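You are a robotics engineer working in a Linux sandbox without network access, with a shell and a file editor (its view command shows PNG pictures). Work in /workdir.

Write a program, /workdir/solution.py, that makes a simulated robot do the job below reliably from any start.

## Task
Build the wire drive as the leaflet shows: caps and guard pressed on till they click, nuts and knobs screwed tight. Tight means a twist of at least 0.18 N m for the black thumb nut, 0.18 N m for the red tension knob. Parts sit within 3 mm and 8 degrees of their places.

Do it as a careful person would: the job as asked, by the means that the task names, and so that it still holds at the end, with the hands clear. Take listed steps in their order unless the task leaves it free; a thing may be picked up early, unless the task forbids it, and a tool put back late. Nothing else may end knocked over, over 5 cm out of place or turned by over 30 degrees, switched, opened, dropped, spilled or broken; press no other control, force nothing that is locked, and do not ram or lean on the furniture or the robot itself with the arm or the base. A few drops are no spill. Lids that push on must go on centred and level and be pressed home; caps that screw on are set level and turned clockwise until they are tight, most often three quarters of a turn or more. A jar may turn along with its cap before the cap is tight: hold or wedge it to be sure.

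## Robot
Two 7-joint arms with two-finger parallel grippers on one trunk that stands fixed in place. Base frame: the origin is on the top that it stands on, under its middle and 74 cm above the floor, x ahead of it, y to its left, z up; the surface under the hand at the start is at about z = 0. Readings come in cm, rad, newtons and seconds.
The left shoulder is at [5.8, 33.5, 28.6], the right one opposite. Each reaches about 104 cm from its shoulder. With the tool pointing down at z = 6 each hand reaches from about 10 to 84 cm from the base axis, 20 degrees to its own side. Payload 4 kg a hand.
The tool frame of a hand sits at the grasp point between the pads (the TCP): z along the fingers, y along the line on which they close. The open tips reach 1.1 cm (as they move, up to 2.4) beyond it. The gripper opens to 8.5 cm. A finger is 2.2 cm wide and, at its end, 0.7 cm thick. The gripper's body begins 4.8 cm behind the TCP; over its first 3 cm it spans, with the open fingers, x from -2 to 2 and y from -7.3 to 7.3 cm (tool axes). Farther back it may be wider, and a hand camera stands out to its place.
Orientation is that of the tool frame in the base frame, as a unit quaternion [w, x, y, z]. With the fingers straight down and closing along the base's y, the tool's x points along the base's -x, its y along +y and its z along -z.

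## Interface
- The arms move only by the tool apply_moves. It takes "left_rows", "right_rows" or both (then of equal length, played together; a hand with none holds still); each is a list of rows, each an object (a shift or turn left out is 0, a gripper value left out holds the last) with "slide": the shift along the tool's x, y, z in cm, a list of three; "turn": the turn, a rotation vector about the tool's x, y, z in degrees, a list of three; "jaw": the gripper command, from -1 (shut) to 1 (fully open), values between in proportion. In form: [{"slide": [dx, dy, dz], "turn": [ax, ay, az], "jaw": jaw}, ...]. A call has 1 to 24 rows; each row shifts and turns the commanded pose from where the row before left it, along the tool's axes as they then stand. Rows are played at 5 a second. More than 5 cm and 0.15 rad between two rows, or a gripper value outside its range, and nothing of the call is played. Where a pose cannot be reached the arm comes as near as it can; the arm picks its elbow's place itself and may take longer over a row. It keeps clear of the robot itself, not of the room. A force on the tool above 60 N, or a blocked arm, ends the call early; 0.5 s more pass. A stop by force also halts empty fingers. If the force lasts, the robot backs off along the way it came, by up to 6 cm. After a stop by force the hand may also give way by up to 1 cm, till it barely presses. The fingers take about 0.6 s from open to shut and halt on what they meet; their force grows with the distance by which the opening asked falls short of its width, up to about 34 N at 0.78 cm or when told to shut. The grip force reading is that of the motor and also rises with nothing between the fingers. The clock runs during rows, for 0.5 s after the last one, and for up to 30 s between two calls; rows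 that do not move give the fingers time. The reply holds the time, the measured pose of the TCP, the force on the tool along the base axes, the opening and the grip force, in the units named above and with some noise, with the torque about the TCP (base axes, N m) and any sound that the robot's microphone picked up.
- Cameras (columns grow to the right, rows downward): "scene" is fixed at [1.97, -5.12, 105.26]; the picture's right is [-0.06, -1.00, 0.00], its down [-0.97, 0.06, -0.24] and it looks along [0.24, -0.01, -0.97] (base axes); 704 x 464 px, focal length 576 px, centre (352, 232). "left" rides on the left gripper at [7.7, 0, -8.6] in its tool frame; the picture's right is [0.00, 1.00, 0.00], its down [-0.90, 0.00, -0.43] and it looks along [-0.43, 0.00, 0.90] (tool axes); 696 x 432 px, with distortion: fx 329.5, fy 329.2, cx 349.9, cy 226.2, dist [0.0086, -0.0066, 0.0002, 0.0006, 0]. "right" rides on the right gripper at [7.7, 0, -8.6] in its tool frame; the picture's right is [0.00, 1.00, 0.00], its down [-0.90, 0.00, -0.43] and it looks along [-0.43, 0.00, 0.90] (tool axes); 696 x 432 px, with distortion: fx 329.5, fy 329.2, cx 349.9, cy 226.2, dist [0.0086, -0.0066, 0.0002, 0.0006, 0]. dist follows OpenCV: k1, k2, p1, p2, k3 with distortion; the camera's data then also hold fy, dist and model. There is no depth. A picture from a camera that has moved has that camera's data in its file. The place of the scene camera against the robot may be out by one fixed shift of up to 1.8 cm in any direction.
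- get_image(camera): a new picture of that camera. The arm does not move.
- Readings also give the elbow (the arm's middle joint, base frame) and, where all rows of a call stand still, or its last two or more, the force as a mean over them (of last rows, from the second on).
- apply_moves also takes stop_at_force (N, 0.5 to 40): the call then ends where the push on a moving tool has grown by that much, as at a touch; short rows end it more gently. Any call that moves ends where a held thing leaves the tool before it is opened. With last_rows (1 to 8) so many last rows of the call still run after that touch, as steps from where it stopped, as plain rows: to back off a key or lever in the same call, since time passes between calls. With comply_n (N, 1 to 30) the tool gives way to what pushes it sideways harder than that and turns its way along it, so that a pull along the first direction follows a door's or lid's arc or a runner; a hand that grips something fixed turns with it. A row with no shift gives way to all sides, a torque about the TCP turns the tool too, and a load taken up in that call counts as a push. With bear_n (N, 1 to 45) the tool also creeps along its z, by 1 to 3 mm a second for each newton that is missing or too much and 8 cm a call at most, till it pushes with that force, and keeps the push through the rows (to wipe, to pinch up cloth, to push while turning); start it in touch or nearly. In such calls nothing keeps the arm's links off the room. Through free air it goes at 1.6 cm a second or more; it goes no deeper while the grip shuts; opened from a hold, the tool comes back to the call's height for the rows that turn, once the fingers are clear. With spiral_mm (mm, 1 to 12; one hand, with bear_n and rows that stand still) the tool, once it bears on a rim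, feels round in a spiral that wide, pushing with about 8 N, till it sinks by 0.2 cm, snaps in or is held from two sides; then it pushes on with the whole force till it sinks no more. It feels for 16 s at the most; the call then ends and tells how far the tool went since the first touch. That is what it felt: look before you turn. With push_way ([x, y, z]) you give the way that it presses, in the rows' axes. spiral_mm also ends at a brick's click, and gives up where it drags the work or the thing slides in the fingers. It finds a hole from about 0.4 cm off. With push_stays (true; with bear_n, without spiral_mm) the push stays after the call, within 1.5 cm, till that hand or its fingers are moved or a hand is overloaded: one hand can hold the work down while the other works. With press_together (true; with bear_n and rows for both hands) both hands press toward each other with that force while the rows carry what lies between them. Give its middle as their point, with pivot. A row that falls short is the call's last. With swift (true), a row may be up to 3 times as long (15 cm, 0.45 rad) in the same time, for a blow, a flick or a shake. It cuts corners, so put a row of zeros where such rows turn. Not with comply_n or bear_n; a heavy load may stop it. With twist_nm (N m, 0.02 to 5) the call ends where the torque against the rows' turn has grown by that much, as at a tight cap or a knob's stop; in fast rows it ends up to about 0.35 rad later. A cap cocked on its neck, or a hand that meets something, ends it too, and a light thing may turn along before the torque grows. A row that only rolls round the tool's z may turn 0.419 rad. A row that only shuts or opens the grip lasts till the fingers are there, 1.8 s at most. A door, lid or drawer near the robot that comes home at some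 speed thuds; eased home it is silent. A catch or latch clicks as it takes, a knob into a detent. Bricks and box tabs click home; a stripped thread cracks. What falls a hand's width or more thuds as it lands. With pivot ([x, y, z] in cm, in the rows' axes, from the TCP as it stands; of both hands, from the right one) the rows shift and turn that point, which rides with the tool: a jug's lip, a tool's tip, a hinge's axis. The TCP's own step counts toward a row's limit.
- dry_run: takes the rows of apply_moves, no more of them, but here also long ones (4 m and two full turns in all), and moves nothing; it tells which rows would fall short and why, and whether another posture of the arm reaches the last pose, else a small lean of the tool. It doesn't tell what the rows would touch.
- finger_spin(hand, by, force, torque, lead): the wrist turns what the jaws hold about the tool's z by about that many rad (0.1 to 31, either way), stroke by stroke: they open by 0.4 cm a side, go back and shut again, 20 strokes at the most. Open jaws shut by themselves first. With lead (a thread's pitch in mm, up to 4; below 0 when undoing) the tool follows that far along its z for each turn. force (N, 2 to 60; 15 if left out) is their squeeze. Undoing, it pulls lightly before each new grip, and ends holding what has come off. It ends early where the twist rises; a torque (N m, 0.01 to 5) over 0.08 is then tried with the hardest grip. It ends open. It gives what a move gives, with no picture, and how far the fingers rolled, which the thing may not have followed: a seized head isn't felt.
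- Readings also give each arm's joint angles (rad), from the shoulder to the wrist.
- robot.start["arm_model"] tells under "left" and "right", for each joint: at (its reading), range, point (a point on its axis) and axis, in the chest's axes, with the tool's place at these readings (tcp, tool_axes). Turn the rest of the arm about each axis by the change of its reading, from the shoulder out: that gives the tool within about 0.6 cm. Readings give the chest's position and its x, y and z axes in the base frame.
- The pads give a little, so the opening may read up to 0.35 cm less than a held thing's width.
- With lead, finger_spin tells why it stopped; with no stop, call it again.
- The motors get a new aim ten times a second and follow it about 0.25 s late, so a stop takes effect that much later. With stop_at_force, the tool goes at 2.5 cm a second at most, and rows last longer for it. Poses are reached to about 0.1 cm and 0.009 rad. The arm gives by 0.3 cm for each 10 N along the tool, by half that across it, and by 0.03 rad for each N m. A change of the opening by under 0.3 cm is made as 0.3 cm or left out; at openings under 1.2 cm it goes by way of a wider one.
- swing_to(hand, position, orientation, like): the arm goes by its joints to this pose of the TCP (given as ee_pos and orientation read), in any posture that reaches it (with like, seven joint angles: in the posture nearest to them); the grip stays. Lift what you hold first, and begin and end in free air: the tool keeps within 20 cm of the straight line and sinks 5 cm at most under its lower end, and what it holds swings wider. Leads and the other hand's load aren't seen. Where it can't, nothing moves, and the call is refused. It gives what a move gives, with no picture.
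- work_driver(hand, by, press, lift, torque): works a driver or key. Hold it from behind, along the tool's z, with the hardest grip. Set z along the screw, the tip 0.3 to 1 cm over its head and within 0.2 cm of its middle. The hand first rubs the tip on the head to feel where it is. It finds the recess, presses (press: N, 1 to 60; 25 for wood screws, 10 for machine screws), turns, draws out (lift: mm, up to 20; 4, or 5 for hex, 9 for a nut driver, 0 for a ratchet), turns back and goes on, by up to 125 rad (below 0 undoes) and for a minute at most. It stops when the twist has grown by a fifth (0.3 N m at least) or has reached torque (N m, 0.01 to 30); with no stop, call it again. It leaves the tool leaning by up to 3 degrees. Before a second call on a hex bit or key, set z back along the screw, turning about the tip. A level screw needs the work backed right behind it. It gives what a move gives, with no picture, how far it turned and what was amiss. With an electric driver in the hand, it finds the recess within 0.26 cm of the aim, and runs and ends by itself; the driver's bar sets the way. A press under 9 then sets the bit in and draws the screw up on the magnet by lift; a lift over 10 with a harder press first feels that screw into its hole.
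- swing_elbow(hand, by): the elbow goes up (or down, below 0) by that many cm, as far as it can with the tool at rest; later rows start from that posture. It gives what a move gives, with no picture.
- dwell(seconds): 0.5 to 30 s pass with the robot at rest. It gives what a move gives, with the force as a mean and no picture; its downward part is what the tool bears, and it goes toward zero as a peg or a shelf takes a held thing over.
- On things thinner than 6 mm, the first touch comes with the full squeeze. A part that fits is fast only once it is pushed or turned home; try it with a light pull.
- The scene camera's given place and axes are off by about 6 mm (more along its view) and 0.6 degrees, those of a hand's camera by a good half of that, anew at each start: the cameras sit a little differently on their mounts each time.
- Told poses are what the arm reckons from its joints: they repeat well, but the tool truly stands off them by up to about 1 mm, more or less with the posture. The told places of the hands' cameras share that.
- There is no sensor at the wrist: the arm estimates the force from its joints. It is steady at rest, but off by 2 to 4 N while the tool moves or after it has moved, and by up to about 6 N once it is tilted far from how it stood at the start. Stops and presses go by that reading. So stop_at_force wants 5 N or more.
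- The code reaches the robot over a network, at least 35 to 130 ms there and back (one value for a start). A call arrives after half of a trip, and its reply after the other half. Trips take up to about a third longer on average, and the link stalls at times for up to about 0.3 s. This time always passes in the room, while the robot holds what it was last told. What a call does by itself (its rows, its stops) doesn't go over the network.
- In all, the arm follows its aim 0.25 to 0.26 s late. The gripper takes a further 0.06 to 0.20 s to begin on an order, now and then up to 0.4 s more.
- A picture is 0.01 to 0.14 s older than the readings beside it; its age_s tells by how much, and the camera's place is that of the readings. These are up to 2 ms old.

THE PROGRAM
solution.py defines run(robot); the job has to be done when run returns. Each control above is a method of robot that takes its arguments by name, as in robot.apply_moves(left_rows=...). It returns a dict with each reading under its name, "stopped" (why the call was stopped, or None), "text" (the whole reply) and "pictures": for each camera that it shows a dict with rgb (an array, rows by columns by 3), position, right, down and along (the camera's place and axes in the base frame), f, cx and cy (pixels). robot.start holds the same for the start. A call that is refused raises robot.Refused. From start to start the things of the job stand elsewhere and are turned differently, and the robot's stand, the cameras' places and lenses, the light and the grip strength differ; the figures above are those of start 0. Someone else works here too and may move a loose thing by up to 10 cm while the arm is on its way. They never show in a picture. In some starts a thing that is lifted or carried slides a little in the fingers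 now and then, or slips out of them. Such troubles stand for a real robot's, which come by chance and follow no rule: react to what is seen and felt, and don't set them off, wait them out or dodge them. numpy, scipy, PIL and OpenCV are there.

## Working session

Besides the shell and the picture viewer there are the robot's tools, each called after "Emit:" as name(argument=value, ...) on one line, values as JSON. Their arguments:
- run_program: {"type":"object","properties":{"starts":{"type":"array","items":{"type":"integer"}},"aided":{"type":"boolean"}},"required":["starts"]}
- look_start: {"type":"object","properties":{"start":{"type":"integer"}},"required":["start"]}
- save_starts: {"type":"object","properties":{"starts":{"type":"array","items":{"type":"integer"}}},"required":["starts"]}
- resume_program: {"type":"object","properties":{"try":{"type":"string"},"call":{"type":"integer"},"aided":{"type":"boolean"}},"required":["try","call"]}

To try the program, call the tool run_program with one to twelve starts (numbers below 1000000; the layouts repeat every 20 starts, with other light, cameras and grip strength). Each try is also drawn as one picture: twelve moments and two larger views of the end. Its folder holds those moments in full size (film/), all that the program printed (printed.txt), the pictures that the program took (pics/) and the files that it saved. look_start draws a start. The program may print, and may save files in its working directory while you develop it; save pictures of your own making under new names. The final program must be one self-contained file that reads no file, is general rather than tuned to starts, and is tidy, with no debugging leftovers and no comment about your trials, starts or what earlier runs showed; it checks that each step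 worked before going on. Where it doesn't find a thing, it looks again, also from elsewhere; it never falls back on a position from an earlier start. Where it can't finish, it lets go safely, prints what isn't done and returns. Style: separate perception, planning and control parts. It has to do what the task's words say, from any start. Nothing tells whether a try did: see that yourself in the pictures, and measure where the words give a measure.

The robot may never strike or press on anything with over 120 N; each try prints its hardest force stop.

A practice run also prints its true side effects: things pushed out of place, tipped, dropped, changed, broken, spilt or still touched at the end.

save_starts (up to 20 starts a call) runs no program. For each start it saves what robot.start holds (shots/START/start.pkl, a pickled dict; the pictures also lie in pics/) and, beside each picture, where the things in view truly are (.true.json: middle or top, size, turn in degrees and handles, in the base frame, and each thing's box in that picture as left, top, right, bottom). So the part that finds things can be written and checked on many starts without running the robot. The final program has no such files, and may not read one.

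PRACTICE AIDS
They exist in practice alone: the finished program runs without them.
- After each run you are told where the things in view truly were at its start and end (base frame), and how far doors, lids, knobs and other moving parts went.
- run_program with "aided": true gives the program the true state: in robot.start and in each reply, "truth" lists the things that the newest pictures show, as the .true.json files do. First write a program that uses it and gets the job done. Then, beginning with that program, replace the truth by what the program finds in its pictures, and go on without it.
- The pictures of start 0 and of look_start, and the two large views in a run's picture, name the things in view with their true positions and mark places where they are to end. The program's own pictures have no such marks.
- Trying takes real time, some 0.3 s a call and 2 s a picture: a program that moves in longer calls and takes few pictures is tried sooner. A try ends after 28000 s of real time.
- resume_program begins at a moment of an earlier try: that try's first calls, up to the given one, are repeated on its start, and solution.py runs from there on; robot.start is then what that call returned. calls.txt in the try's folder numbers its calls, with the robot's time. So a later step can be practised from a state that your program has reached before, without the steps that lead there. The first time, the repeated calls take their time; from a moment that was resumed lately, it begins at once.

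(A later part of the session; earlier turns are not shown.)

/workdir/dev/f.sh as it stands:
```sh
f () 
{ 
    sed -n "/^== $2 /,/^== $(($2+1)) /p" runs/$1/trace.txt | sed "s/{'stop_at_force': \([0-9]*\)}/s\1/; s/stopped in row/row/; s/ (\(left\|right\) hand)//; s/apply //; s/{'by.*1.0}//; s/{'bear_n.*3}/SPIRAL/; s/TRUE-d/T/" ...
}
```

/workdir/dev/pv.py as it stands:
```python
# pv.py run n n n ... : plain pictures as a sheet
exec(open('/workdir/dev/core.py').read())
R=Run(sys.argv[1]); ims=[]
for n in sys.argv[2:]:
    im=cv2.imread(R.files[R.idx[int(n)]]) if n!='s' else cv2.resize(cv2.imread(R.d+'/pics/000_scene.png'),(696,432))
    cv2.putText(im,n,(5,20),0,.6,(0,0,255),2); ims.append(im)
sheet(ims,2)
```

```bash
cd /workdir; cat src/30_edges.py src/40_detect.py
```

```text
# ----------------------------------------------------------------------------
# Perception
# ----------------------------------------------------------------------------

TABLE_COLOUR = np.array([0.82, 1.0, 0.84], np.float32)
PAINTS = {
    # red less green, blue less yellow, tolerance, share that glare leaves, brightness range
    "table": (-0.165, -0.065, 0.075, 1.0, 0.3, 1.4),
    "blue": (-0.32, 0.48, 0.2, 0.6, 0.2, 9), "green": (-0.5, -0.17, 0.15, 0.6, 0.15, 9),
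    "brass": (0.13, -0.45, 0.16, 0.45, 0.15, 9), "yellow": (0.15, -0.66, 0.15, 0.7, 0.3, 9),
    "orange": (0.41, -0.52, 0.15, 0.65, 0.3, 9), "red": (0.58, -0.33, 0.16, 0.65, 0.2, 9),
    "seal": (0.58, -0.31, 0.13, 0.28, 0.3, 9), "black": (0.04, -0.07, 0.13, 1.0, -1, 0.95),
    "white": (0.01, -0.05, 0.13, 1.0, 0.6, 9), "steel": (0.02, -0.04, 0.14, 1.0, 0.3, 9),
    "plate": (-0.03, -0.06, 0.09, 1.0, 0.2, 0.95), "hole": (0.0, -0.1, 2.0, 1.0, -1, 0.7)}


class View:
    """A picture with its camera; mount corrects the camera's told pose."""

    def __init__(self, picture, mount=np.zeros(6), blockers=()):
        axes = np.array([picture[name] for name in ("right", "down", "along")], float).T
        left, _, right = np.linalg.svd(axes)
        self.told = pose(picture["position"], left @ right)
        self.focal = np.array([picture["f"], picture.get("fy", picture["f"])])
        self.centre = np.array([picture["cx"], picture["cy"]])
        self.distortion = np.array(picture.get("dist", np.zeros(5)), float)
        self.image = cv2.GaussianBlur(picture["rgb"].astype(np.float32), (0, 0), 0.7)
        self.blockers = list(blockers)
        self.remount(mount)

    def remount(self, mount):
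        self.pose = nudged(self.told, mount)
        self.eye = self.pose[:3, 3]

    def project(self, points):
        local = (np.asarray(points, float) - self.eye) @ self.pose[:3, :3]
        depth = np.maximum(local[..., 2], 1e-3)
        x, y = np.clip(local[..., 0] / depth, -2, 2), np.clip(local[..., 1] / depth, -2, 2)
        k1, k2, p1, p2, k3 = self.distortion
        r2 = x * x + y * y
        gain = 1 + r2 * (k1 + r2 * (k2 + r2 * k3))
        bent = [x * gain + 2 * p1 * x * y + p2 * (r2 + 2 * x * x),
                y * gain + 2 * p2 * x * y + p1 * (r2 + 2 * y * y)]
        return np.stack(bent, -1) * self.focal + self.centre

    def on_level(self, pixels, z):
        """The points at height z that show in these pixels."""
        plain = (np.asarray(pixels, float).reshape(-1, 1, 2) - self.centre) / self.focal
        plain = cv2.undistortPoints(plain, np.eye(3), self.distortion).reshape(-1, 2)
        ways = np.c_[plain, np.ones(len(plain))] @ self.pose[:3, :3].T
        return self.eye + ways * ((z - self.eye[2]) / np.minimum(ways[:, 2], -1e-3))[:, None]

    def inside(self, pixels, border=4):
        rows, columns = self.image.shape[:2]
        return ((pixels > border) & (pixels < (columns - border, rows - border))).all(-1)

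    def colours(self, pixels):
        grid = np.asarray(pixels, np.float32)
        grid = grid.reshape(-1, grid.shape[-2], 2)
        values = cv2.remap(self.image, grid, None, cv2.INTER_CUBIC,
                           borderMode=cv2.BORDER_REPLICATE)
        return values.reshape(*np.shape(pixels)[:-1], 3)

    @cached_property
    def tints(self):
        """Hue and brightness of each pixel, with the bench top as the standard."""
        pixels = self.image[::4, ::4].reshape(-1, 3)
        greenness = (2 * pixels[:, 1] - pixels[:, 0] - pixels[:, 2]) / (pixels.sum(1) + 30)
        typical = np.percentile(greenness, 85)
        bench = np.median(pixels[np.abs(greenness - typical) <= 0.2 * abs(typical)], 0)
        image = self.image * (TABLE_COLOUR / np.maximum(bench, 1))
        brightness = image.max(2)
        red, green, blue = np.moveaxis(image, 2, 0) / (brightness + 0.08)
        return np.stack([red - green, blue - (red + green) / 2, brightness], 2)

    def tints_at(self, points):
        columns, rows = np.int32(np.round(self.project(points))).T
        return self.tints[rows, columns]

    def sees(self, points, others=(), margin=0.1):
        return (self.inside(self.project(points))
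                & ~hidden(points, self.eye, self.blockers + list(others), margin))


def likeness(tints, paint):
    """From 0 to 1, how well the tints agree with a paint."""
    red, blue, tolerance, faded, darkest, lightest = PAINTS[paint]
    faded = faded + max(0.75 - faded, 0) * np.clip((1.45 - tints[..., 2]) / 0.7, 0, 1)
    share = np.clip((tints[..., 0] * red + tints[..., 1] * blue) / (red ** 2 + blue ** 2), faded, 1)
    distance = np.hypot(tints[..., 0] - share * red, tints[..., 1] - share * blue) / tolerance
    within = np.minimum(tints[..., 2] - darkest, lightest - tints[..., 2])
    return np.clip(2 * (1.25 - distance), 0, 1) * np.clip(0.5 + 5 * within, 0, 1)


class Edges:
    """The edges of a shape that one view shows when the shape has pose T."""

    def __init__(self, view, shape, T, others=(), spacing=0.15):
        eye = carry(inverse(T), view.eye)
        runs = [(points, ways, np.full(len(points), getattr(piece, "shade", 0)))
                for piece in shape for points, ways in piece.edges(eye, spacing)]
        points, ways, shades = (np.concatenate(column) for column in zip(*runs))
        seen = (~hidden(points, eye, [(shape, np.eye(4))], -0.02)
                & view.sees(carry(T, points), others))
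        self.view = view
        self.points, self.ways, self.shades = points[seen], ways[seen], shades[seen]

    def __len__(self):
        return len(self.points)

    def place(self, T):
        """Pixels of the edge points, and the normals toward the inner side."""
        pixels = self.view.project(carry(T, self.points))
        along = unit(self.view.project(carry(T, self.points + 0.01 * self.ways)) - pixels)
        return pixels, np.stack([along[:, 1], -along[:, 0]], 1)

    def contrast(self, change):
        """Edge strength from colour changes shaped (points, samples, 3)."""
        shades = self.shades[:, None]
        return np.where(shades == 0, np.linalg.norm(change, axis=2),
                        np.maximum(change.sum(2) * shades / np.sqrt(3), 0))

    def measure(self, T, reach):
        """Finds the picture's edge within reach pixels across each model edge."""
        pixels, self.normals = self.place(T)
        steps = np.arange(-reach - 0.5, reach + 0.75, 0.25)
        profile = self.view.colours(pixels[:, None] + steps[:, None] * self.normals[:, None])
        strength = self.contrast(profile[:, 4:] - profile[:, :-4])
        steps = steps[2:-2]
        peak = np.zeros(strength.shape, bool)
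        peak[:, 1:-1] = ((strength[:, 1:-1] >= strength[:, :-2])
                         & (strength[:, 1:-1] > strength[:, 2:]))
        merit = peak * np.sqrt(strength) * np.exp(-0.5 * (steps / reach) ** 2)
        best = np.clip(merit.argmax(1), 1, len(steps) - 2)
        index = np.arange(len(best))
        before, top, after = (strength[index, best + k] for k in (-1, 0, 1))
        shift = np.clip(0.5 * (before - after) / np.minimum(before - 2 * top + after, -1e-6), -1, 1)
        self.found = pixels + (steps[best] + 0.25 * shift)[:, None] * self.normals
        self.weights = peak[index, best] * np.clip((top - 2.5) / 8, 0, 1)

    def misfit(self, T):
        """Distances in pixels between the model's edges and the measured ones."""
        return ((self.view.project(carry(T, self.points)) - self.found) * self.normals).sum(1)


@dataclass(eq=False)
class Sighting:
    """A part at a pose: disputed if views have differed on how it rests, sure if seen all round."""
    kind: Kind
    pose: np.ndarray
    score: float = 1.0
    disputed: bool = False
    sure: bool = False

    @property
    def middle(self):
        return carry(self.pose, self.kind.middle)

    @property
    def body(self):
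        return self.kind.shape, self.pose

    @property
    def is_askew(self):
        """Whether the part lies on or against something."""
        return not self.is_near(Sighting(self.kind, self.kind.settled(self.pose)))

    def rests_like(self, other):
        return abs(tilt_of(self.pose) - tilt_of(other.pose)) < 0.1

    def is_near(self, other):
        turn = rotation_vector(self.pose[:3, :3] @ other.pose[:3, :3].T)
        return self.rests_like(other) and length(self.middle - other.middle) < 0.6 and length(turn) < 0.3


def fill_hull(canvas, pixels, value):
    hull = cv2.convexHull(np.int32(np.round(np.clip(pixels, -3000, 3000) * 8)))
    cv2.fillConvexPoly(canvas, hull, value, shift=3)


def covered(view, bodies, margin):
    """The pixels that the bodies take up, each grown by a margin in cm."""
    canvas = np.zeros(view.image.shape[:2], np.uint8)
    for shape, T in bodies:
        for piece in solids(shape):
            points = piece.hull()
            points = carry(T, points + margin * np.sign(points - points.mean(0)))
            if ((points - view.eye) @ view.pose[:3, 2]).min() > 0.5:
                fill_hull(canvas, view.project(points), 1)
    return canvas


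class Blob:
    """A thing that stands out from the bench in a view, at a millimetre to the pixel."""
    SIZE = 110
    CODES = {paint: code for code, paint in enumerate([*PAINTS, "lit", "shaded"], 2)}

    def __init__(self, view, pixel, mask, blind):
        self.view, self.pixel = view, np.asarray(pixel, float)
        self.point = view.on_level(pixel, 1.3)[0]
        self.zoom = 10 * (self.point - view.eye) @ view.pose[:3, 2] / view.focal[0]
        warp = np.c_[self.zoom * np.eye(2), self.SIZE / 2 - self.zoom * self.pixel]
        size = (self.SIZE, self.SIZE)
        self.mask = cv2.warpAffine(np.float32(mask), warp, size) > 0.5
        self.open = cv2.warpAffine(blind, warp, size, borderValue=1) == 0
        tints = cv2.warpAffine(view.tints, warp, size)
        self.likeness = {paint: np.float16(likeness(tints, paint)) for paint in PAINTS}
        light = tints[..., 2] / np.percentile(tints[self.mask, 2], 85)
        self.likeness["lit"] = np.float16(np.clip((light - 0.72) / 0.12, 0, 1))
        self.likeness["shaded"] = 1 - self.likeness["lit"]
        self.rim = max(1.0, 1.1 * self.zoom)
        self.whole = bool(self.open[depth_within(~self.mask) < 2 * self.rim].all())

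    def draw(self, kind, T):
        """A picture of paint codes; 1 marks steel flanks, which mirror the bench."""
        canvas = np.zeros((self.SIZE, self.SIZE), np.uint8)
        eye = carry(inverse(T), self.view.eye)
        layers = sorted(kind.solids, key=lambda layer: -length(layer[1].mean(0) - eye))
        rings = [ring for ring in kind.rings if (eye[2] > ring[0].z) == (ring[0].z > 0)]
        for piece, points in layers + rings:
            points = carry(T, points)
            pixels = (self.view.project(points) - self.pixel) * self.zoom + self.SIZE / 2
            if piece.paint == "steel" and not isinstance(piece, Ring):
                fill_hull(canvas, pixels, 1)
                pixels = pixels[points[:, 2] >= points[:, 2].mean()]
            fill_hull(canvas, pixels, self.CODES[piece.paint])
        return canvas

    def score(self, kind, T):
        """From 0 to 1, how well the part's outline and paints agree with the blob."""
        canvas = self.draw(kind, T)
        drawn, painted = canvas > 0, canvas > 1
        if (self.open & painted).sum() < 0.75 * painted.sum() + 1:
            return 0.0
        excess = depth_within(~drawn)[self.mask]
        lack = (depth_within(drawn) * np.where(painted, 1, 0.25))[self.open & ~self.mask & drawn]
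        wrong = np.clip(np.r_[excess, lack] / self.rim - 0.5, 0, 1).sum() / self.mask.sum()
        score = np.exp(-2.5 * wrong)
        for paint in {piece.paint for piece in kind.shape if piece.paint}:
            core = self.open & (depth_within(canvas == self.CODES[paint]) > self.rim)
            weight = 0.9 if paint == kind.paint else 0.55 * min(1, core.sum() / 20)
            score *= 1 - weight * (1 - self.likeness[paint][core].sum(dtype=float) / max(core.sum(), 1))
        return float(score)

    def spot(self, kind, axes):
        """Where a part rests with these axes if its outline is centred on the blob."""
        x, y, _ = self.view.on_level(self.pixel, kind.middle[2])[0]
        moments = cv2.moments(np.uint8(self.draw(kind, kind.resting(x, y, axes)) > 0))
        off = np.array([moments["m10"], moments["m01"]]) / max(moments["m00"], 1) - self.SIZE / 2
        drawn, wanted = self.view.on_level([self.pixel + off / self.zoom, self.pixel], 1.5)
        return np.array([x, y]) + (wanted - drawn)[:2]


def depth_within(mask):
    return cv2.distanceTransform(np.uint8(mask), cv2.DIST_L2, 3)


def find_blobs(view, bodies):
    """The small things that a view shows on the bench, apart from the known bodies."""
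    blind = covered(view, view.blockers, 0.45) | covered(view, bodies, 0.3)
    bare = likeness(view.tints, "table") > 0.5
    contrast = np.linalg.norm(view.tints[..., :2] - np.float32(PAINTS["table"][:2]), axis=2)
    fringe = contrast < 0.35 * cv2.dilate(contrast, np.ones((3, 3)))
    mask = np.uint8(~bare & ~fringe & (blind == 0))
    blobs = []
    for outline in cv2.findContours(mask, cv2.RETR_LIST, cv2.CHAIN_APPROX_NONE)[0]:
        if cv2.contourArea(outline, oriented=True) > -20:
            continue
        moments = cv2.moments(outline)
        pixel = np.array([moments["m10"], moments["m01"]]) / moments["m00"]
        point = view.on_level(pixel, 1.0)[0]
        area = moments["m00"] * ((point - view.eye) @ view.pose[:3, 2] / view.focal[0]) ** 2
        if not 1.2 < area < 30 or length(point - view.eye) > 75:
            continue
        filled = cv2.drawContours(np.zeros_like(mask), [outline], 0, 1, cv2.FILLED)
        around = cv2.dilate(filled, np.ones((9, 9))) > cv2.dilate(filled, np.ones((3, 3)))
        if bare[around].mean() > 0.6:
            blobs.append(Blob(view, pixel, filled, blind))
    return blobs


def match(blobs, kind, tilt, side):
    """The likeliest sighting of a kind that rests with this tilt toward this side."""
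    def score(T):
        return float(np.mean([blob.score(kind, T) for blob in blobs]))

    lean = rotation((0, np.radians(tilt), 0)) @ rotation((0, 0, np.radians(side)))
    period = 2 * np.pi if tilt % 180 else kind.period
    rests = [rotation((0, 0, yaw)) @ lean for yaw in np.arange(0, period + 0.01, 0.26)]
    poses = [kind.resting(*np.median([blob.spot(kind, axes) for blob in blobs], 0), axes)
             for axes in rests]
    best = max((Sighting(kind, T, score(T)) for T in poses), key=lambda found: found.score)
    ways = np.diag([1, 1, 0, 0, 0, 0.6])[[0, 1, 5] if period else [0, 1]]
    for size in (0.4, 0.2, 0.1, 0.05) if best.score > 0.15 else ():
        for way in np.r_[ways, -ways]:
            T = shifted(best.pose, size * way, np.eye(3), kind.middle)
            if (better := score(T)) > best.score:
                best = Sighting(kind, T, better)
    return best


def identify(blobs, kinds, thorough):
    """Sightings that could explain the blobs of one thing; it stands unless it clearly lies."""
    blobs = sorted(blobs, key=lambda blob: (not blob.whole, blob.zoom))
    blobs = blobs[:min(3, max(1, sum(blob.whole for blob in blobs)))]
    kinds = [kind for kind in kinds
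             if max(blob.likeness[kind.paint][blob.mask].mean() for blob in blobs) > 0.12]
    sightings = [match(blobs, kind, 0, 0) for kind in kinds]
    if thorough or all(found.score < 0.8 for found in sightings):
        for kind in kinds:
            for tilt, side in kind.falls:
                sightings.append(match(blobs, kind, tilt, side))
                sightings[-1].score *= 0.85 if thorough or tilt < 80 else 0.7
    return sightings


def find_parts(views, bodies, kinds, thorough=False):
    """Rival sightings of these kinds for each unknown thing that the views show on the bench."""
    groups = []
    for blob in (blob for view in views for blob in find_blobs(view, bodies)):
        group = next((group for group in groups if length(group[0].point - blob.point) < 2.6), None)
        if group:
            group.append(blob)
        else:
            groups.append([blob])
    return [found for group in groups for found in identify(group, kinds, thorough)
            if found.score > 0.35]


def share_showing(paint, part, view, others):
    """How much of the part's place shows this paint; 0 if the view cannot tell."""
    points = carry(part.pose, part.kind.core)
    seen = view.sees(points, others, margin=0.2)
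    if seen.mean() < 0.5 or length(part.middle - view.eye) > 60:
        return 0.0
    return float(likeness(view.tints_at(points[seen]), paint).mean())


def has_gone(part, view, others):
    return share_showing("table", part, view, others) > 0.65


def refine(part, view, others, reaches=(8, 5, 3, 2, 1.5)):
    """A loose part as a close view shows it; the score is the agreement of its edges."""
    turns = part.kind.period or tilt_of(part.pose) > 0.1
    spread = (0.4, 0.4, FIXED, FIXED, FIXED, 0.15 if turns else FIXED)
    T, agreed = fit_edges([view], part.kind.shape, part.pose, spread, others, reaches,
                          middle=part.kind.middle)
    return replace(part, pose=T, score=agreed)


def examine(part, view, others):
    """As refine, but a part on the bench may turn out to rest in another way than was thought."""
    if part.is_askew:
        return refine(part, view, others, (3, 2, 1.5))
    seen = refine(part, view, others)
    if part.sure:
        return seen
    rivals = [(found.score, refine(found, view, others))
              for found in find_parts([view], others, [part.kind], thorough=True)
              if length(found.middle - part.middle) < 2]
    _, best = max(rivals, key=lambda rival: rival[0] * rival[1].score, default=(0, seen))
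    if best.score > seen.score + (0.1 if best.rests_like(part) else -0.25):
        return replace(best, disputed=part.disputed or not best.rests_like(part))
    return seen


def refine_held(load, view, tool):
    """A part in the fingers, in the tool's frame.

    One view can hardly tell a shift across the pads from one along the fingers,
    so a small shift is taken as the first, and a large one as a slide. A part
    that is held by a round stretch may also have turned about that.
    """
    def fit(limits, spread):
        steps = lattice(*[(limit, 0.05) for limit in limits], (play, 0.025))
        poses = [tool @ pose(step[:3]) @ load.pose @ upright(0, 0, 0, step[3]) for step in steps]
        T, agreed = fit_edges([view], kind.shape, search_edges(view, kind.shape, poses),
                              (*spread, FIXED, FIXED, 0.05 if play else FIXED), (), (5, 3, 2, 1.5),
                              tool[:3, :3], kind.middle)
        return Sighting(kind, inverse(tool) @ T, agreed)

    kind = load.kind
    play = 0.3 if kind.period and not kind.holds[0].across else 0
    firm = fit((0, 0, 0), (0.1, 0.1, FIXED))
    slid = fit((0, 0.1, 0.7), (FIXED, 0.1, 0.2))
    slide = (slid.middle - load.middle)[2]
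    return slid if not -0.3 < slide < 0.2 and slid.score > firm.score - 0.05 else firm


def find_on_seat(seat, view, housing, others):
    """The seat's part at whatever height it stands on its pin or in its socket."""
    kind, others = seat.kind, others + [(PINS, housing)]
    poses = [seat.pose_on(housing, z) for z in np.arange(seat.z, seat.entry + 0.1, 0.08)]
    spread = (0.02, 0.02, 0.2, 0.02, 0.02, 0.03 if kind.period else FIXED)
    home, other = (
        Sighting(kind, *fit_edges([view], kind.shape, guess, spread, others, (3, 2, 1.5)))
        for guess in (poses[0], search_edges(view, kind.shape, poses, others)))
    seen = other if other.score > home.score + 0.05 else home
    return seen if share_showing(kind.paint, seen, view, []) > 0.3 else replace(seen, score=0.0)


class BenchMap:
    """Which square centimetres of the bench the views show bare, and which show paper."""
    CORNER = np.array([-5.0, -70.0])

    def __init__(self, views):
        x, y = np.meshgrid(np.arange(110.0), np.arange(140.0))
        self.points = np.stack([x + self.CORNER[0], y + self.CORNER[1], 0 * x], -1)
        self.bare = np.zeros(x.shape, bool)
        self.paper = np.zeros(x.shape, bool)
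        for view in views:
            seen = view.sees(self.points.reshape(-1, 3), margin=0.5).reshape(x.shape)
            tints = cv2.remap(view.tints, np.float32(view.project(self.points)), None,
                              cv2.INTER_LINEAR)
            self.bare |= seen & (likeness(tints, "table") > 0.5)
            self.paper |= seen & (likeness(tints, "white") > 0.5) & (tints[..., 2] > 1.1)

    def top(self):
        """The points of the bench's top, bare or not, short of its edges."""
        canvas = np.zeros(self.bare.shape, np.uint8)
        solid = cv2.erode(np.uint8(self.bare), np.ones((7, 7)), borderValue=0)
        fill_hull(canvas, np.argwhere(solid)[:, ::-1], 1)
        return self.points[canvas > 0]

    def wall(self):
        """The wall as a body, taken to begin where the bench is no longer seen."""
        beyond = (self.bare.sum(0) < 10) & (self.points[0, :, 0] > 40)
        return [Box(10, 100, -10, 100)], upright(self.points[0, beyond.argmax(), 0] + 11, 0)

    def leaflet(self):
        """Roughly, the pose of the leaflet: a wide strip of paper with bare bench around it."""
        evidence = np.float32(self.paper & ~self.bare) - self.bare
        best = (100, None)
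        for yaw in np.radians(np.arange(-30, 31, 2)):
            offsets = np.stack(np.meshgrid(*[np.arange(-26, 27)] * 2, [0]), -1)[:, :, 0]
            x, y, _ = np.moveaxis(offsets @ rotation((0, 0, yaw)), 2, 0)
            strip = (x > 0) & (x < 7) & (np.abs(y) < 21)
            apron = (x > -3) & (x < 3) & (np.abs(y) < 24) & ~strip
            scores = cv2.filter2D(evidence, -1, np.float32(strip) - 0.5 * apron)
            _, score, _, (column, row) = cv2.minMaxLoc(scores)
            if score > best[0]:
                best = score, upright(*self.points[row, column, :2], 0.5, yaw)
        return None if best[1] is None else best[1] @ pose(axes=rotation((0, -LEAFLET_LEAN, 0)))
```

```bash
cd /workdir; export OMP_NUM_THREADS=1 OPENBLAS_NUM_THREADS=1; python3 dev/pv.py 031_start64 897 899 901 907 918 933
```

```text
(no output)
```

View /workdir/view/a.png

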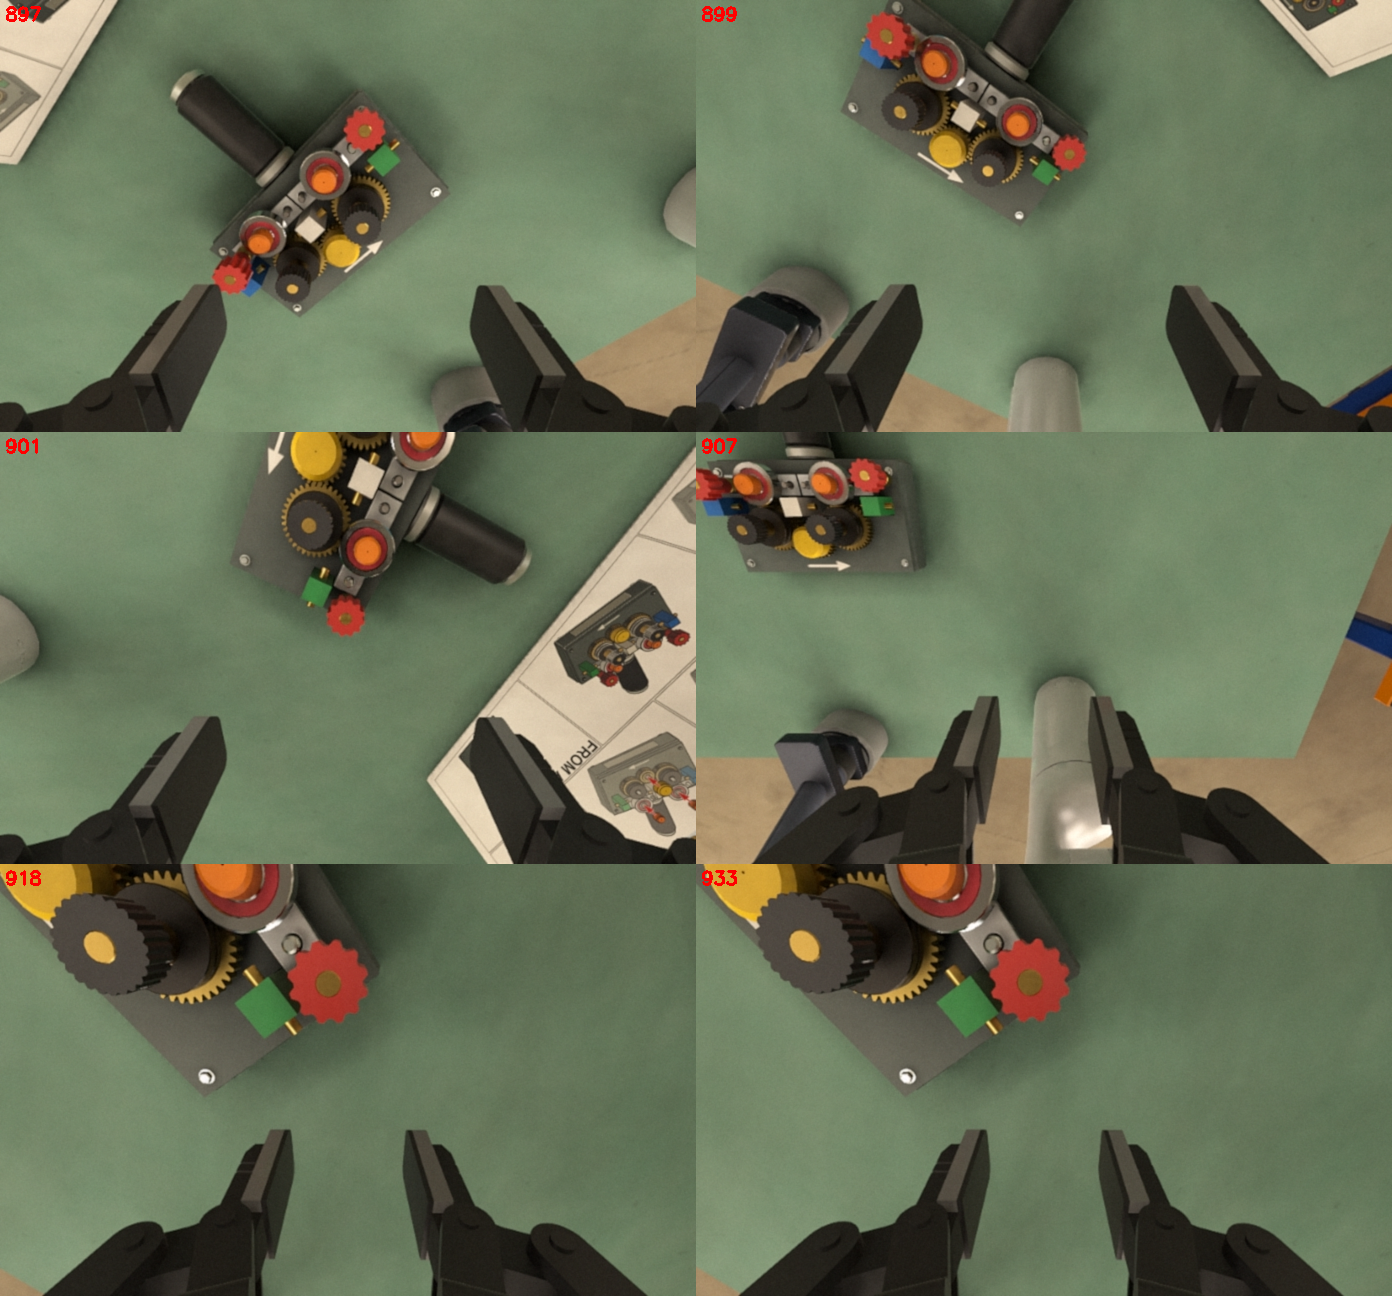

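```bash
cd /workdir; . dev/f.sh; grep -n "!!" runs/031_start67/trace.txt | grep -v practice; W=200 f 031_start68 1 400 | grep -v "^ #" | head -50
```

```text
117:!! small gear: the fingers did not close on the part
256:!! grooved feed roll: the part slipped out of the fingers
294:!! grooved feed roll: the part slipped out of the fingers
645:!! axle cap: the part slipped out of the fingers
792:!! black thumb nut: the part slipped out of the fingers
1233:!! red tension knob: the part could not be taken
1439:!! red tension knob: the part could not be taken
1645:!! red tension knob: the part could not be taken
1749:!! The wire drive is built.
== 1 white wire guide cpu 12
  grip ('white wire guide [32.49 19.78  2.  ] 0.89', 'left', 'direct', 'open 3.2', 'lean 0')
  seen white wire guide [32.55 19.8   2.  ] 0.93 [0.06 0.02 0.  ] T [-0.05 -0.1  -0.  ] tilt 0
DROP white wire guide [-4.63  1.15  9.9 ]
!! white wire guide: let go for practice
- recover
  truth [([-7.4, 1.2, 5.2], 0)]
  housing [-0.   -0.02 -0.01] 0.00
  onseat [-0.    0.01  0.67] tilt 1.5 0.50 T [-0.04  7.44  3.35] tilt 0
  revise gone: [] new: ['white wire guide [26.58 13.98  2.  ] 0.68'] missing []
  grip ('white wire guide [26.58 13.98  2.  ] 0.68', 'left', 'direct', 'open 3.2', 'lean 0')
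  revise gone: ['white wire guide [26.58 13.98  2.  ] 0.68'] new: [] missing ['white wire guide']
  truth [([-7.4, 1.2, 5.2], 0)]
  revise gone: [] new: ['white wire guide [26.62 13.99  2.  ] 0.72'] missing []
  grip ('white wire guide [26.62 13.99  2.  ] 0.72', 'left', 'direct', 'open 3.2', 'lean 0')
  revise gone: ['white wire guide [26.62 13.99  2.  ] 0.72'] new: [] missing ['white wire guide']
  truth [([-7.4, 1.2, 5.2], 0)]
  revise gone: [] new: ['white wire guide [26.57 13.95  2.  ] 0.74'] missing []
  grip ('white wire guide [26.57 13.95  2.  ] 0.74', 'left', 'direct', 'open 3.2', 'lean 0')
  revise gone: ['white wire guide [26.57 13.95  2.  ] 0.74'] new: [] missing ['white wire guide']
  truth [([-7.4, 1.2, 5.2], 0)]
  revise gone: [] new: ['white wire guide [26.54 13.96  2.  ] 0.73'] missing []
  grip ('white wire guide [26.54 13.96  2.  ] 0.73', 'left', 'direct', 'open 3.2', 'lean 0')
  revise gone: ['white wire guide [26.54 13.96  2.  ] 0.73'] new: [] missing ['white wire guide']
  truth [([-7.4, 1.2, 5.2], 0)]
  revise gone: [] new: ['white wire guide [26.56 13.97  2.  ] 0.75'] missing []
  grip ('white wire guide [26.56 13.97  2.  ] 0.75', 'left', 'direct', 'open 3.2', 'lean 0')
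  revise gone: ['white wire guide [26.56 13.97  2.  ] 0.75'] new: [] missing ['white wire guide']
  truth [([-7.4, 1.2, 5.2], 0)]
  revise gone: [] new: ['white wire guide [26.57 13.93  2.  ] 0.73'] missing []
  grip ('white wire guide [26.57 13.93  2.  ] 0.73', 'left', 'direct', 'open 3.2', 'lean 0')
  revise gone: ['white wire guide [26.57 13.93  2.  ] 0.73'] new: [] missing ['white wire guide']
  truth [([-7.4, 1.2, 5.2], 0)]
  revise gone: [] new: ['white wire guide [26.55 13.99  2.  ] 0.74'] missing []
  grip ('white wire guide [26.55 13.99  2.  ] 0.74', 'left', 'direct', 'open 3.2', 'lean 0')
  revise gone: ['white wire guide [26.55 13.99  2.  ] 0.74'] new: [] missing ['white wire guide']
  truth [([-7.4, 1.2, 5.2], 0)]
  revise gone: [] new: ['white wire guide [26.54 13.98  2.  ] 0.72'] missing []
  grip ('white wire guide [26.54 13.98  2.  ] 0.72', 'left', 'direct', 'open 3.2', 'lean 0')
  revise gone: ['white wire guide [26.54 13.98  2.  ] 0.72'] new: [] missing ['white wire guide']
  truth [([-7.4, 1.2, 5.2], 0)]
  revise gone: [] new: ['white wire guide [26.6  13.95  2.  ] 0.71'] missing []
  grip ('white wire guide [26.6  13.95  2.  ] 0.71', 'left', 'direct', 'open 3.2', 'lean 0')
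  revise gone: ['white wire guide [26.6  13.95  2.  ] 0.71'] new: [] missing ['white wire guide']
  truth [([-7.4, 1.2, 5.2], 0)]
  revise gone: [] new: ['white wire guide [26.54 13.96  2.  ] 0.75'] missing []
  grip ('white wire guide [26.54 13.96  2.  ] 0.75', 'left', 'direct', 'open 3.2', 'lean 0')
  revise gone: ['white wire guide [26.54 13.96  2.  ] 0.75'] new: [] missing ['white wire guide']
  truth [([-7.4, 1.2, 5.2], 0)]
!! white wire guide: the part could not be taken
```

```bash
cd /workdir; cat src/42_fallen.py; cat src/60_hand.py
```

```text
def above_support(points, bodies):
    """Each point's distance from the bench or from a body that can bear a part."""
    return np.minimum(distance_to(points, [body for body in bodies if body[0] is not LEAFLET]), points[:, 2])


class Volume:
    """What the views agree on in a block of space: edges, by their direction, and paints."""
    CELL = np.array([0.2, 0.2, 0.4])
    SIZE = np.array([150, 150, 36])
    DIRECTIONS = 8

    def __init__(self, views, bodies, centre, paints):
        self.corner = np.array([*centre[:2], 0]) - self.CELL * self.SIZE * (0.5, 0.5, 0)
        columns, rows, levels = self.SIZE
        x, y = np.meshgrid(np.arange(2 * columns) / 2, np.arange(2 * rows) / 2)
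        layers = []
        for level in range(levels):
            points = self.corner + self.CELL * np.stack([x, y, 0 * x + level], -1)
            shown = np.mean([self.slice(view, points, bodies, paints) for view in views], 0)
            cells = points[::2, ::2].reshape(-1, 3)
            barred = (distance_to(cells, bodies) < -0.2) | (above_support(cells, bodies) > 4.5)
            layers.append([*(shown[:-1] / np.maximum(shown[-1], 0.5)),
                           -np.float32(barred).reshape(rows, columns)])
        keys = [*range(self.DIRECTIONS), *paints, "barred"]
        self.signs = dict(zip(keys, np.ascontiguousarray(np.int16(100 * np.array(layers)).swapaxes(0, 1))))

    def slice(self, view, points, bodies, paints):
        """One view's edges and paints on a level, and where it can see that level."""
        pixels = np.float32(view.project(points))
        image = cv2.remap(view.image, pixels, None, cv2.INTER_LINEAR)
        tints = cv2.remap(view.tints, pixels[::2, ::2].copy(), None, cv2.INTER_LINEAR)
        across, along = (cv2.Sobel(image, -1, *order) / 8 for order in ((1, 0), (0, 1)))
        signs = []
        for angle in np.arange(self.DIRECTIONS) * np.pi / self.DIRECTIONS:
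            c, s = float(np.cos(angle)), float(np.sin(angle))
            normal, tangent = (np.sqrt(cv2.transform(change ** 2, np.ones((1, 3))))
                               for change in (c * along - s * across, c * across + s * along))
            edge = cv2.dilate(np.clip((normal - 2 * tangent - 1) / 5, 0, 1), np.ones((3, 3)))[::2, ::2]
            signs.append(edge - cv2.blur(edge, (9, 9)))
        signs += [likeness(tints, paint) for paint in paints] + [np.ones(tints.shape[:2])]
        coarse = points[2::4, 2::4]
        seen = view.sees(coarse.reshape(-1, 3), bodies, -0.2).reshape(coarse.shape[:2])
        return np.float32(signs) * seen.repeat(2, 0).repeat(2, 1)

    def best_places(self, marks, count=3):
        """The places for a set of marks, pairs of offset and sign, that agree best with the views."""
        cells = np.int32(np.round([offset / self.CELL for offset, _ in marks]))
        low = cells.min(0)
        columns, rows, levels = self.SIZE - (cells.max(0) - low)
        total = np.zeros((levels, rows, columns), np.int16)
        for (x, y, z), (_, key) in zip(cells - low, marks):
            total += self.signs[key][z:z + levels, y:y + rows, x:x + columns]
        places = []
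        for _ in range(count):
            z, y, x = np.unravel_index(total.argmax(), total.shape)
            places.append((total[z, y, x] / (100 * len(marks)), self.corner + self.CELL * ((x, y, z) - low)))
            total[:, max(y - 8, 0):y + 9, max(x - 8, 0):x + 9] = -30000
        return places


def attitudes(kind):
    """Axes that cover the ways in which a part can lie, some 15 degrees apart."""
    step = np.radians(15)
    two_faced = all(fall < 100 for fall, _ in kind.falls)
    for tilt in np.arange(0, (np.pi / 2 if two_faced else np.pi) + 0.01, step):
        headings = np.linspace(0, 2 * np.pi, max(1, round(24 * np.sin(tilt))), endpoint=False)
        for heading, spin in product(headings, np.arange(0, max(kind.period - 0.01, 0.01), 1.5 * step)):
            yield rotation((0, 0, heading)) @ rotation((0, tilt, 0)) @ rotation((0, 0, spin))


def painted_points(kind, eye):
    """Points on a part that show from the eye, in its own frame, and their paints."""
    points, paints = [], []
    for piece, _ in kind.solids:
        points.append(piece.surface(0.3))
        paints += [piece.paint] * len(points[-1])
    points, paints = np.concatenate(points), np.array(paints, object)
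    for ring, _ in kind.rings:
        paints[(np.hypot(*(points[:, :2] - (ring.x, ring.y)).T) < ring.radius)
               & (np.abs(points[:, 2] - ring.z) < 0.06)] = ring.paint
    seen = ~hidden(points + 0.25 * unit(eye - points), eye, [(kind.shape, np.eye(4))], 0.12)
    seen &= np.isin(paints, list(PAINTS))
    return points[seen], paints[seen]


def marks_of(kind, axes):
    """Where a part with these axes shows edges and paints from above, and where it takes up room."""
    def some(count, points, keys):
        return [(axes @ points[k], keys[k]) for k in np.int32(np.linspace(0, len(points) - 1, count))]

    eye = kind.middle + 24 * axes[2]
    points, ways = (np.concatenate(column) for column in
                    zip(*(run for piece in kind.shape for run in piece.edges(eye, 0.1))))
    ways = ways @ axes.T
    seen = ~hidden(points, eye, [(kind.shape, np.eye(4))], -0.02) & (np.abs(ways[:, 2]) < 0.8)
    directions = np.int32(np.round(np.arctan2(ways[:, 1], ways[:, 0]) / np.pi * Volume.DIRECTIONS))
    return (some(70, points[seen], directions[seen] % Volume.DIRECTIONS)
            + some(20, *painted_points(kind, eye)) + some(20, kind.core, ["barred"] * len(kind.core)))


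def paint_agreement(part, views, bodies):
    shares = []
    for view in views:
        points, paints = painted_points(part.kind, carry(inverse(part.pose), view.eye))
        points = carry(part.pose, points)
        seen = view.sees(points, bodies, -0.05)
        for paint in set(paints[seen]):
            shares += list(likeness(view.tints_at(points[seen & (paints == paint)]), paint))
    return float(np.mean(shares)) if shares else 0.0


def is_resting(part, bodies):
    """Whether a part touches the bench or a body without being sunk into it."""
    surface = np.concatenate([piece.surface(0.3) for piece, _ in part.kind.solids])
    return (-0.45 < above_support(carry(part.pose, surface), bodies).min() < 0.35
            and np.mean(distance_to(carry(part.pose, part.kind.core), bodies) < 0) < 0.1)


def rate_fallen(kind, guess, views, bodies):
    """The part as fitted to the views from a guess, scored by its edges and paints."""
    T, agreed = fit_edges(views, kind.shape, guess, [0.3] * 6, bodies, (5, 3, 2, 2, 1.5),
                          middle=kind.middle)
    part = Sighting(kind, T, sure=True)
    shown, whole = (sum(len(Edges(view, kind.shape, T, others)) for view in views)
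                    for others in (bodies, []))
    agreed = 0.45 + (agreed - 0.45) * np.sqrt(shown / max(whole, 1))
    part.score = agreed * np.sqrt(paint_agreement(part, views, bodies)) * is_resting(part, bodies)
    return part if part.is_askew else replace(part, pose=kind.settled(T))


def find_fallen(kind, views, bodies, centre):
    """The likeliest sighting of a part that lies at any angle on or against the bodies near a point."""
    bodies = [body for body in bodies if distance_to(np.array([centre]), [body]) < 22]
    volume = Volume(views, bodies, centre, [*{piece.paint for piece in kind.shape} & set(PAINTS)])
    guesses = [(score, Sighting(kind, pose(position, axes))) for axes in attitudes(kind)
               for score, position in volume.best_places(marks_of(kind, axes))]
    chosen = []
    for _, guess in sorted(guesses, key=lambda guess: -guess[0]):
        if len(chosen) < 30 and sum(length(guess.middle - other.middle) < 1.5 for other in chosen) < 6:
            chosen.append(guess)
    chosen += [found for found in find_parts(views, bodies, [kind], thorough=True)
               if length(found.middle - centre) < 15]
    best = max((rate_fallen(kind, guess.pose, views, bodies) for guess in chosen),
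               key=lambda part: part.score)
    flipped = best.pose @ pose(2 * kind.middle, rotation((np.pi, 0, 0)))
    return max(best, rate_fallen(kind, flipped, views, bodies), key=lambda part: part.score)


# ----------------------------------------------------------------------------
# Control
# ----------------------------------------------------------------------------

EASY_POSTURE = [0, 0.2, 0, 1.5, 0, 1.4, 0]


class Trouble(Exception):
    """A step did not work."""


class Shortfall(Trouble):
    """The arm did not reach a pose."""


class Link:
    """Calls the robot, keeps its latest readings and counts the clicks that it hears."""

    def __init__(self, robot):
        self.robot = robot
        self.readings = robot.start
        self.clicks = 0

    def call(self, name, **arguments):
        try:
            self.readings = getattr(self.robot, name)(**arguments)
        except self.robot.Refused as refusal:
            raise Trouble(f"{name} was refused: {refusal}") from refusal
        sounds = self.readings["text"].partition("heard:")[2].partition("\n")[0]
        self.clicks += "snap" in sounds or "click" in sounds
        return self.readings

    def picture(self, camera):
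        return self.robot.get_image(camera=camera)["pictures"][camera]


class Hand:
    """Moves one arm and its gripper.

    aim is the pose last commanded and last_stop the goal last reached. load is the
    part in the fingers, with its pose in the tool's frame, and last_place where
    the hand last had a part.
    """

    def __init__(self, link, name):
        self.link = link
        self.name = name
        self.arm = Arm(name, link.robot.start)
        self.aim = self.last_stop = self.pose
        self.mount = np.zeros(6)
        self.load = None
        self.last_place = self.aim[:3, 3]
        self.fell_short = False

    def reading(self, name):
        return self.link.readings[f"{self.name}_{name}"]

    @property
    def pose(self):
        w, x, y, z = self.reading("orientation")
        return pose(self.reading("ee_pos"), Rotation.from_quat([x, y, z, w]).as_matrix())

    @property
    def opening(self):
        return self.reading("gripper_width")

    def rows_through(self, poses):
        rows = []
        for T in poses:
            step = inverse(self.aim) @ T
            turn = rotation_vector(step[:3, :3])
            count = int(np.ceil(max(length(step[:3, 3]) / 4.9, length(turn) / 0.148, 1)))
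            for k in range(count):
                slide = rotation(-turn * k / count) @ step[:3, 3] / count
                rows.append({"slide": slide.tolist(), "turn": np.degrees(turn / count).tolist()})
            self.aim = T
        return rows

    def play(self, rows, **options):
        """Plays rows; returns why they were stopped, or None."""
        for first in range(0, len(rows), 24):
            stop = self.link.call("apply_moves", **{f"{self.name}_rows": rows[first:first + 24]},
                                  **options)["stopped"]
            if self.load:
                self.last_place = self.pose[:3, 3]
            if self.load and (self.opening < 0.5 or "left the tool" in (stop or "")):
                self.load, self.aim = None, self.pose
                raise Trouble("the part slipped out of the fingers")
            if stop:
                self.aim = self.pose
                return stop
        return None

    def route(self, goals):
        poses = [self.aim]
        roll = -self.arm.side * self.reading("joint angles")[6]
        for goal in goals:
            leg = self.arm.route(poses[-1], goal, roll, stride(self.load))
            for before, after in zip(poses[-1:] + leg, leg):
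                roll += wrapped(self.arm.roll(after) - self.arm.roll(before))
            poses += leg
        return poses[1:]

    def is_at(self, T):
        miss = inverse(T) @ self.pose
        return length(miss[:3, 3]) < 0.3 and length(rotation_vector(miss[:3, :3])) < 0.03

    def move(self, *goals, opening=None):
        """Moves through free air by way of the goals."""
        for legs in (goals, goals[-1:]):
            rows = self.rows_through(self.route(legs))
            if opening is not None:
                rows[0]["jaw"] = jaw_for(opening)
            stop = self.play(rows)
            if not stop and self.is_at(self.aim):
                self.aim = self.last_stop = between(self.aim, self.pose, 0.5)
                return
            self.aim = self.pose
            if stop:
                raise Trouble(f"the {self.name} hand was stopped ({stop})")
        self.fell_short = True
        raise Shortfall(f"the {self.name} hand did not arrive")

    def is_cramped(self, limit):
        """Whether the arm has fallen short or, while empty, has twisted its upper arm or its wrist."""
        joints = self.reading("joint angles")
        return self.fell_short or (not self.load and (abs(joints[2]) > limit or joints[5] < 0))

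    def stretch(self, goal):
        """Rises, and swings by the joints to the goal, into an easy posture.

        No swing starts with a joint at its end, so the hand may first have to go back.
        """
        def high(T):
            return raised(T, max(goal[2, 3] - T[2, 3], 0))

        x, y, z, w = Rotation.from_matrix(goal[:3, :3]).as_quat()
        self.fell_short = False
        self.play(self.rows_through([high(self.aim)]))
        for retreat in (self.last_stop, goal):
            try:
                self.link.call("swing_to", hand=self.name, position=goal[:3, 3].tolist(),
                               orientation=[w, x, y, z], like=EASY_POSTURE)
                break
            except Trouble:
                self.aim = self.pose
                self.play(self.rows_through(self.route([high(retreat)])))
        self.aim = self.last_stop = self.pose

    def creep(self, goal, force=6.0, step=0.25):
        """Goes straight to the goal unless it touches something; tells whether it did."""
        count = int(np.ceil(max(length((goal - self.aim)[:3, 3]) / step, 1)))
        way = [between(self.aim, goal, (k + 1) / count) for k in range(count)]
        return self.play(self.rows_through(way), stop_at_force=force) is not None

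    def feel_for_hole(self):
        """Feels round in a spiral; tells whether the part sank or was caught at the sides."""
        start = self.pose
        stop = self.play([{}] * 3, bear_n=6, spiral_mm=3)
        self.aim = self.pose
        return bool(stop) or length((self.pose - start)[:2, 3]) < 0.15

    def shut(self):
        self.play([{"jaw": -1.0}])

    def let_go(self, spare):
        """Opens the fingers by this much."""
        self.load = None
        self.play([{"jaw": jaw_for(self.opening + spare)}])

    def spin(self, torque):
        """Screws on what is between the fingers for a while; returns the twist that ended it, or 0."""
        self.load = None
        stop = self.link.call("finger_spin", hand=self.name, by=20, force=15, torque=torque,
                              lead=1.0)["stopped"]
        self.aim = self.pose
        if not stop:
            return 0.0
        if "torque asked for" in stop:
            return torque
        if reached := re.search(r"at about ([0-9.]+) N m", stop):
            return float(reached[1])
        raise Trouble(f"screwing was stopped ({stop})")

    def look(self):
        return View(self.link.picture(self.name), self.mount,
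                    [(gripper_shape(self.opening), self.pose)])


def jaw_for(opening):
    return float(np.clip(2 * opening / FULL_OPENING - 1, -1, 1))


def move_together(hands, goals):
    """Moves both hands at once, each on its own side."""
    plans = [hand.rows_through(hand.route([goal])) for hand, goal in zip(hands, goals)]
    count = max(len(rows) for rows in plans)
    plans = [rows + [{}] * (count - len(rows)) for rows in plans]
    for first in range(0, count, 24):
        rows = {f"{hand.name}_rows": plan[first:first + 24] for hand, plan in zip(hands, plans)}
        if hands[0].link.call("apply_moves", **rows)["stopped"]:
            break
    for hand, goal in zip(hands, goals):
        if not hand.is_at(goal):
            hand.aim = hand.pose
            hand.stretch(goal)
```

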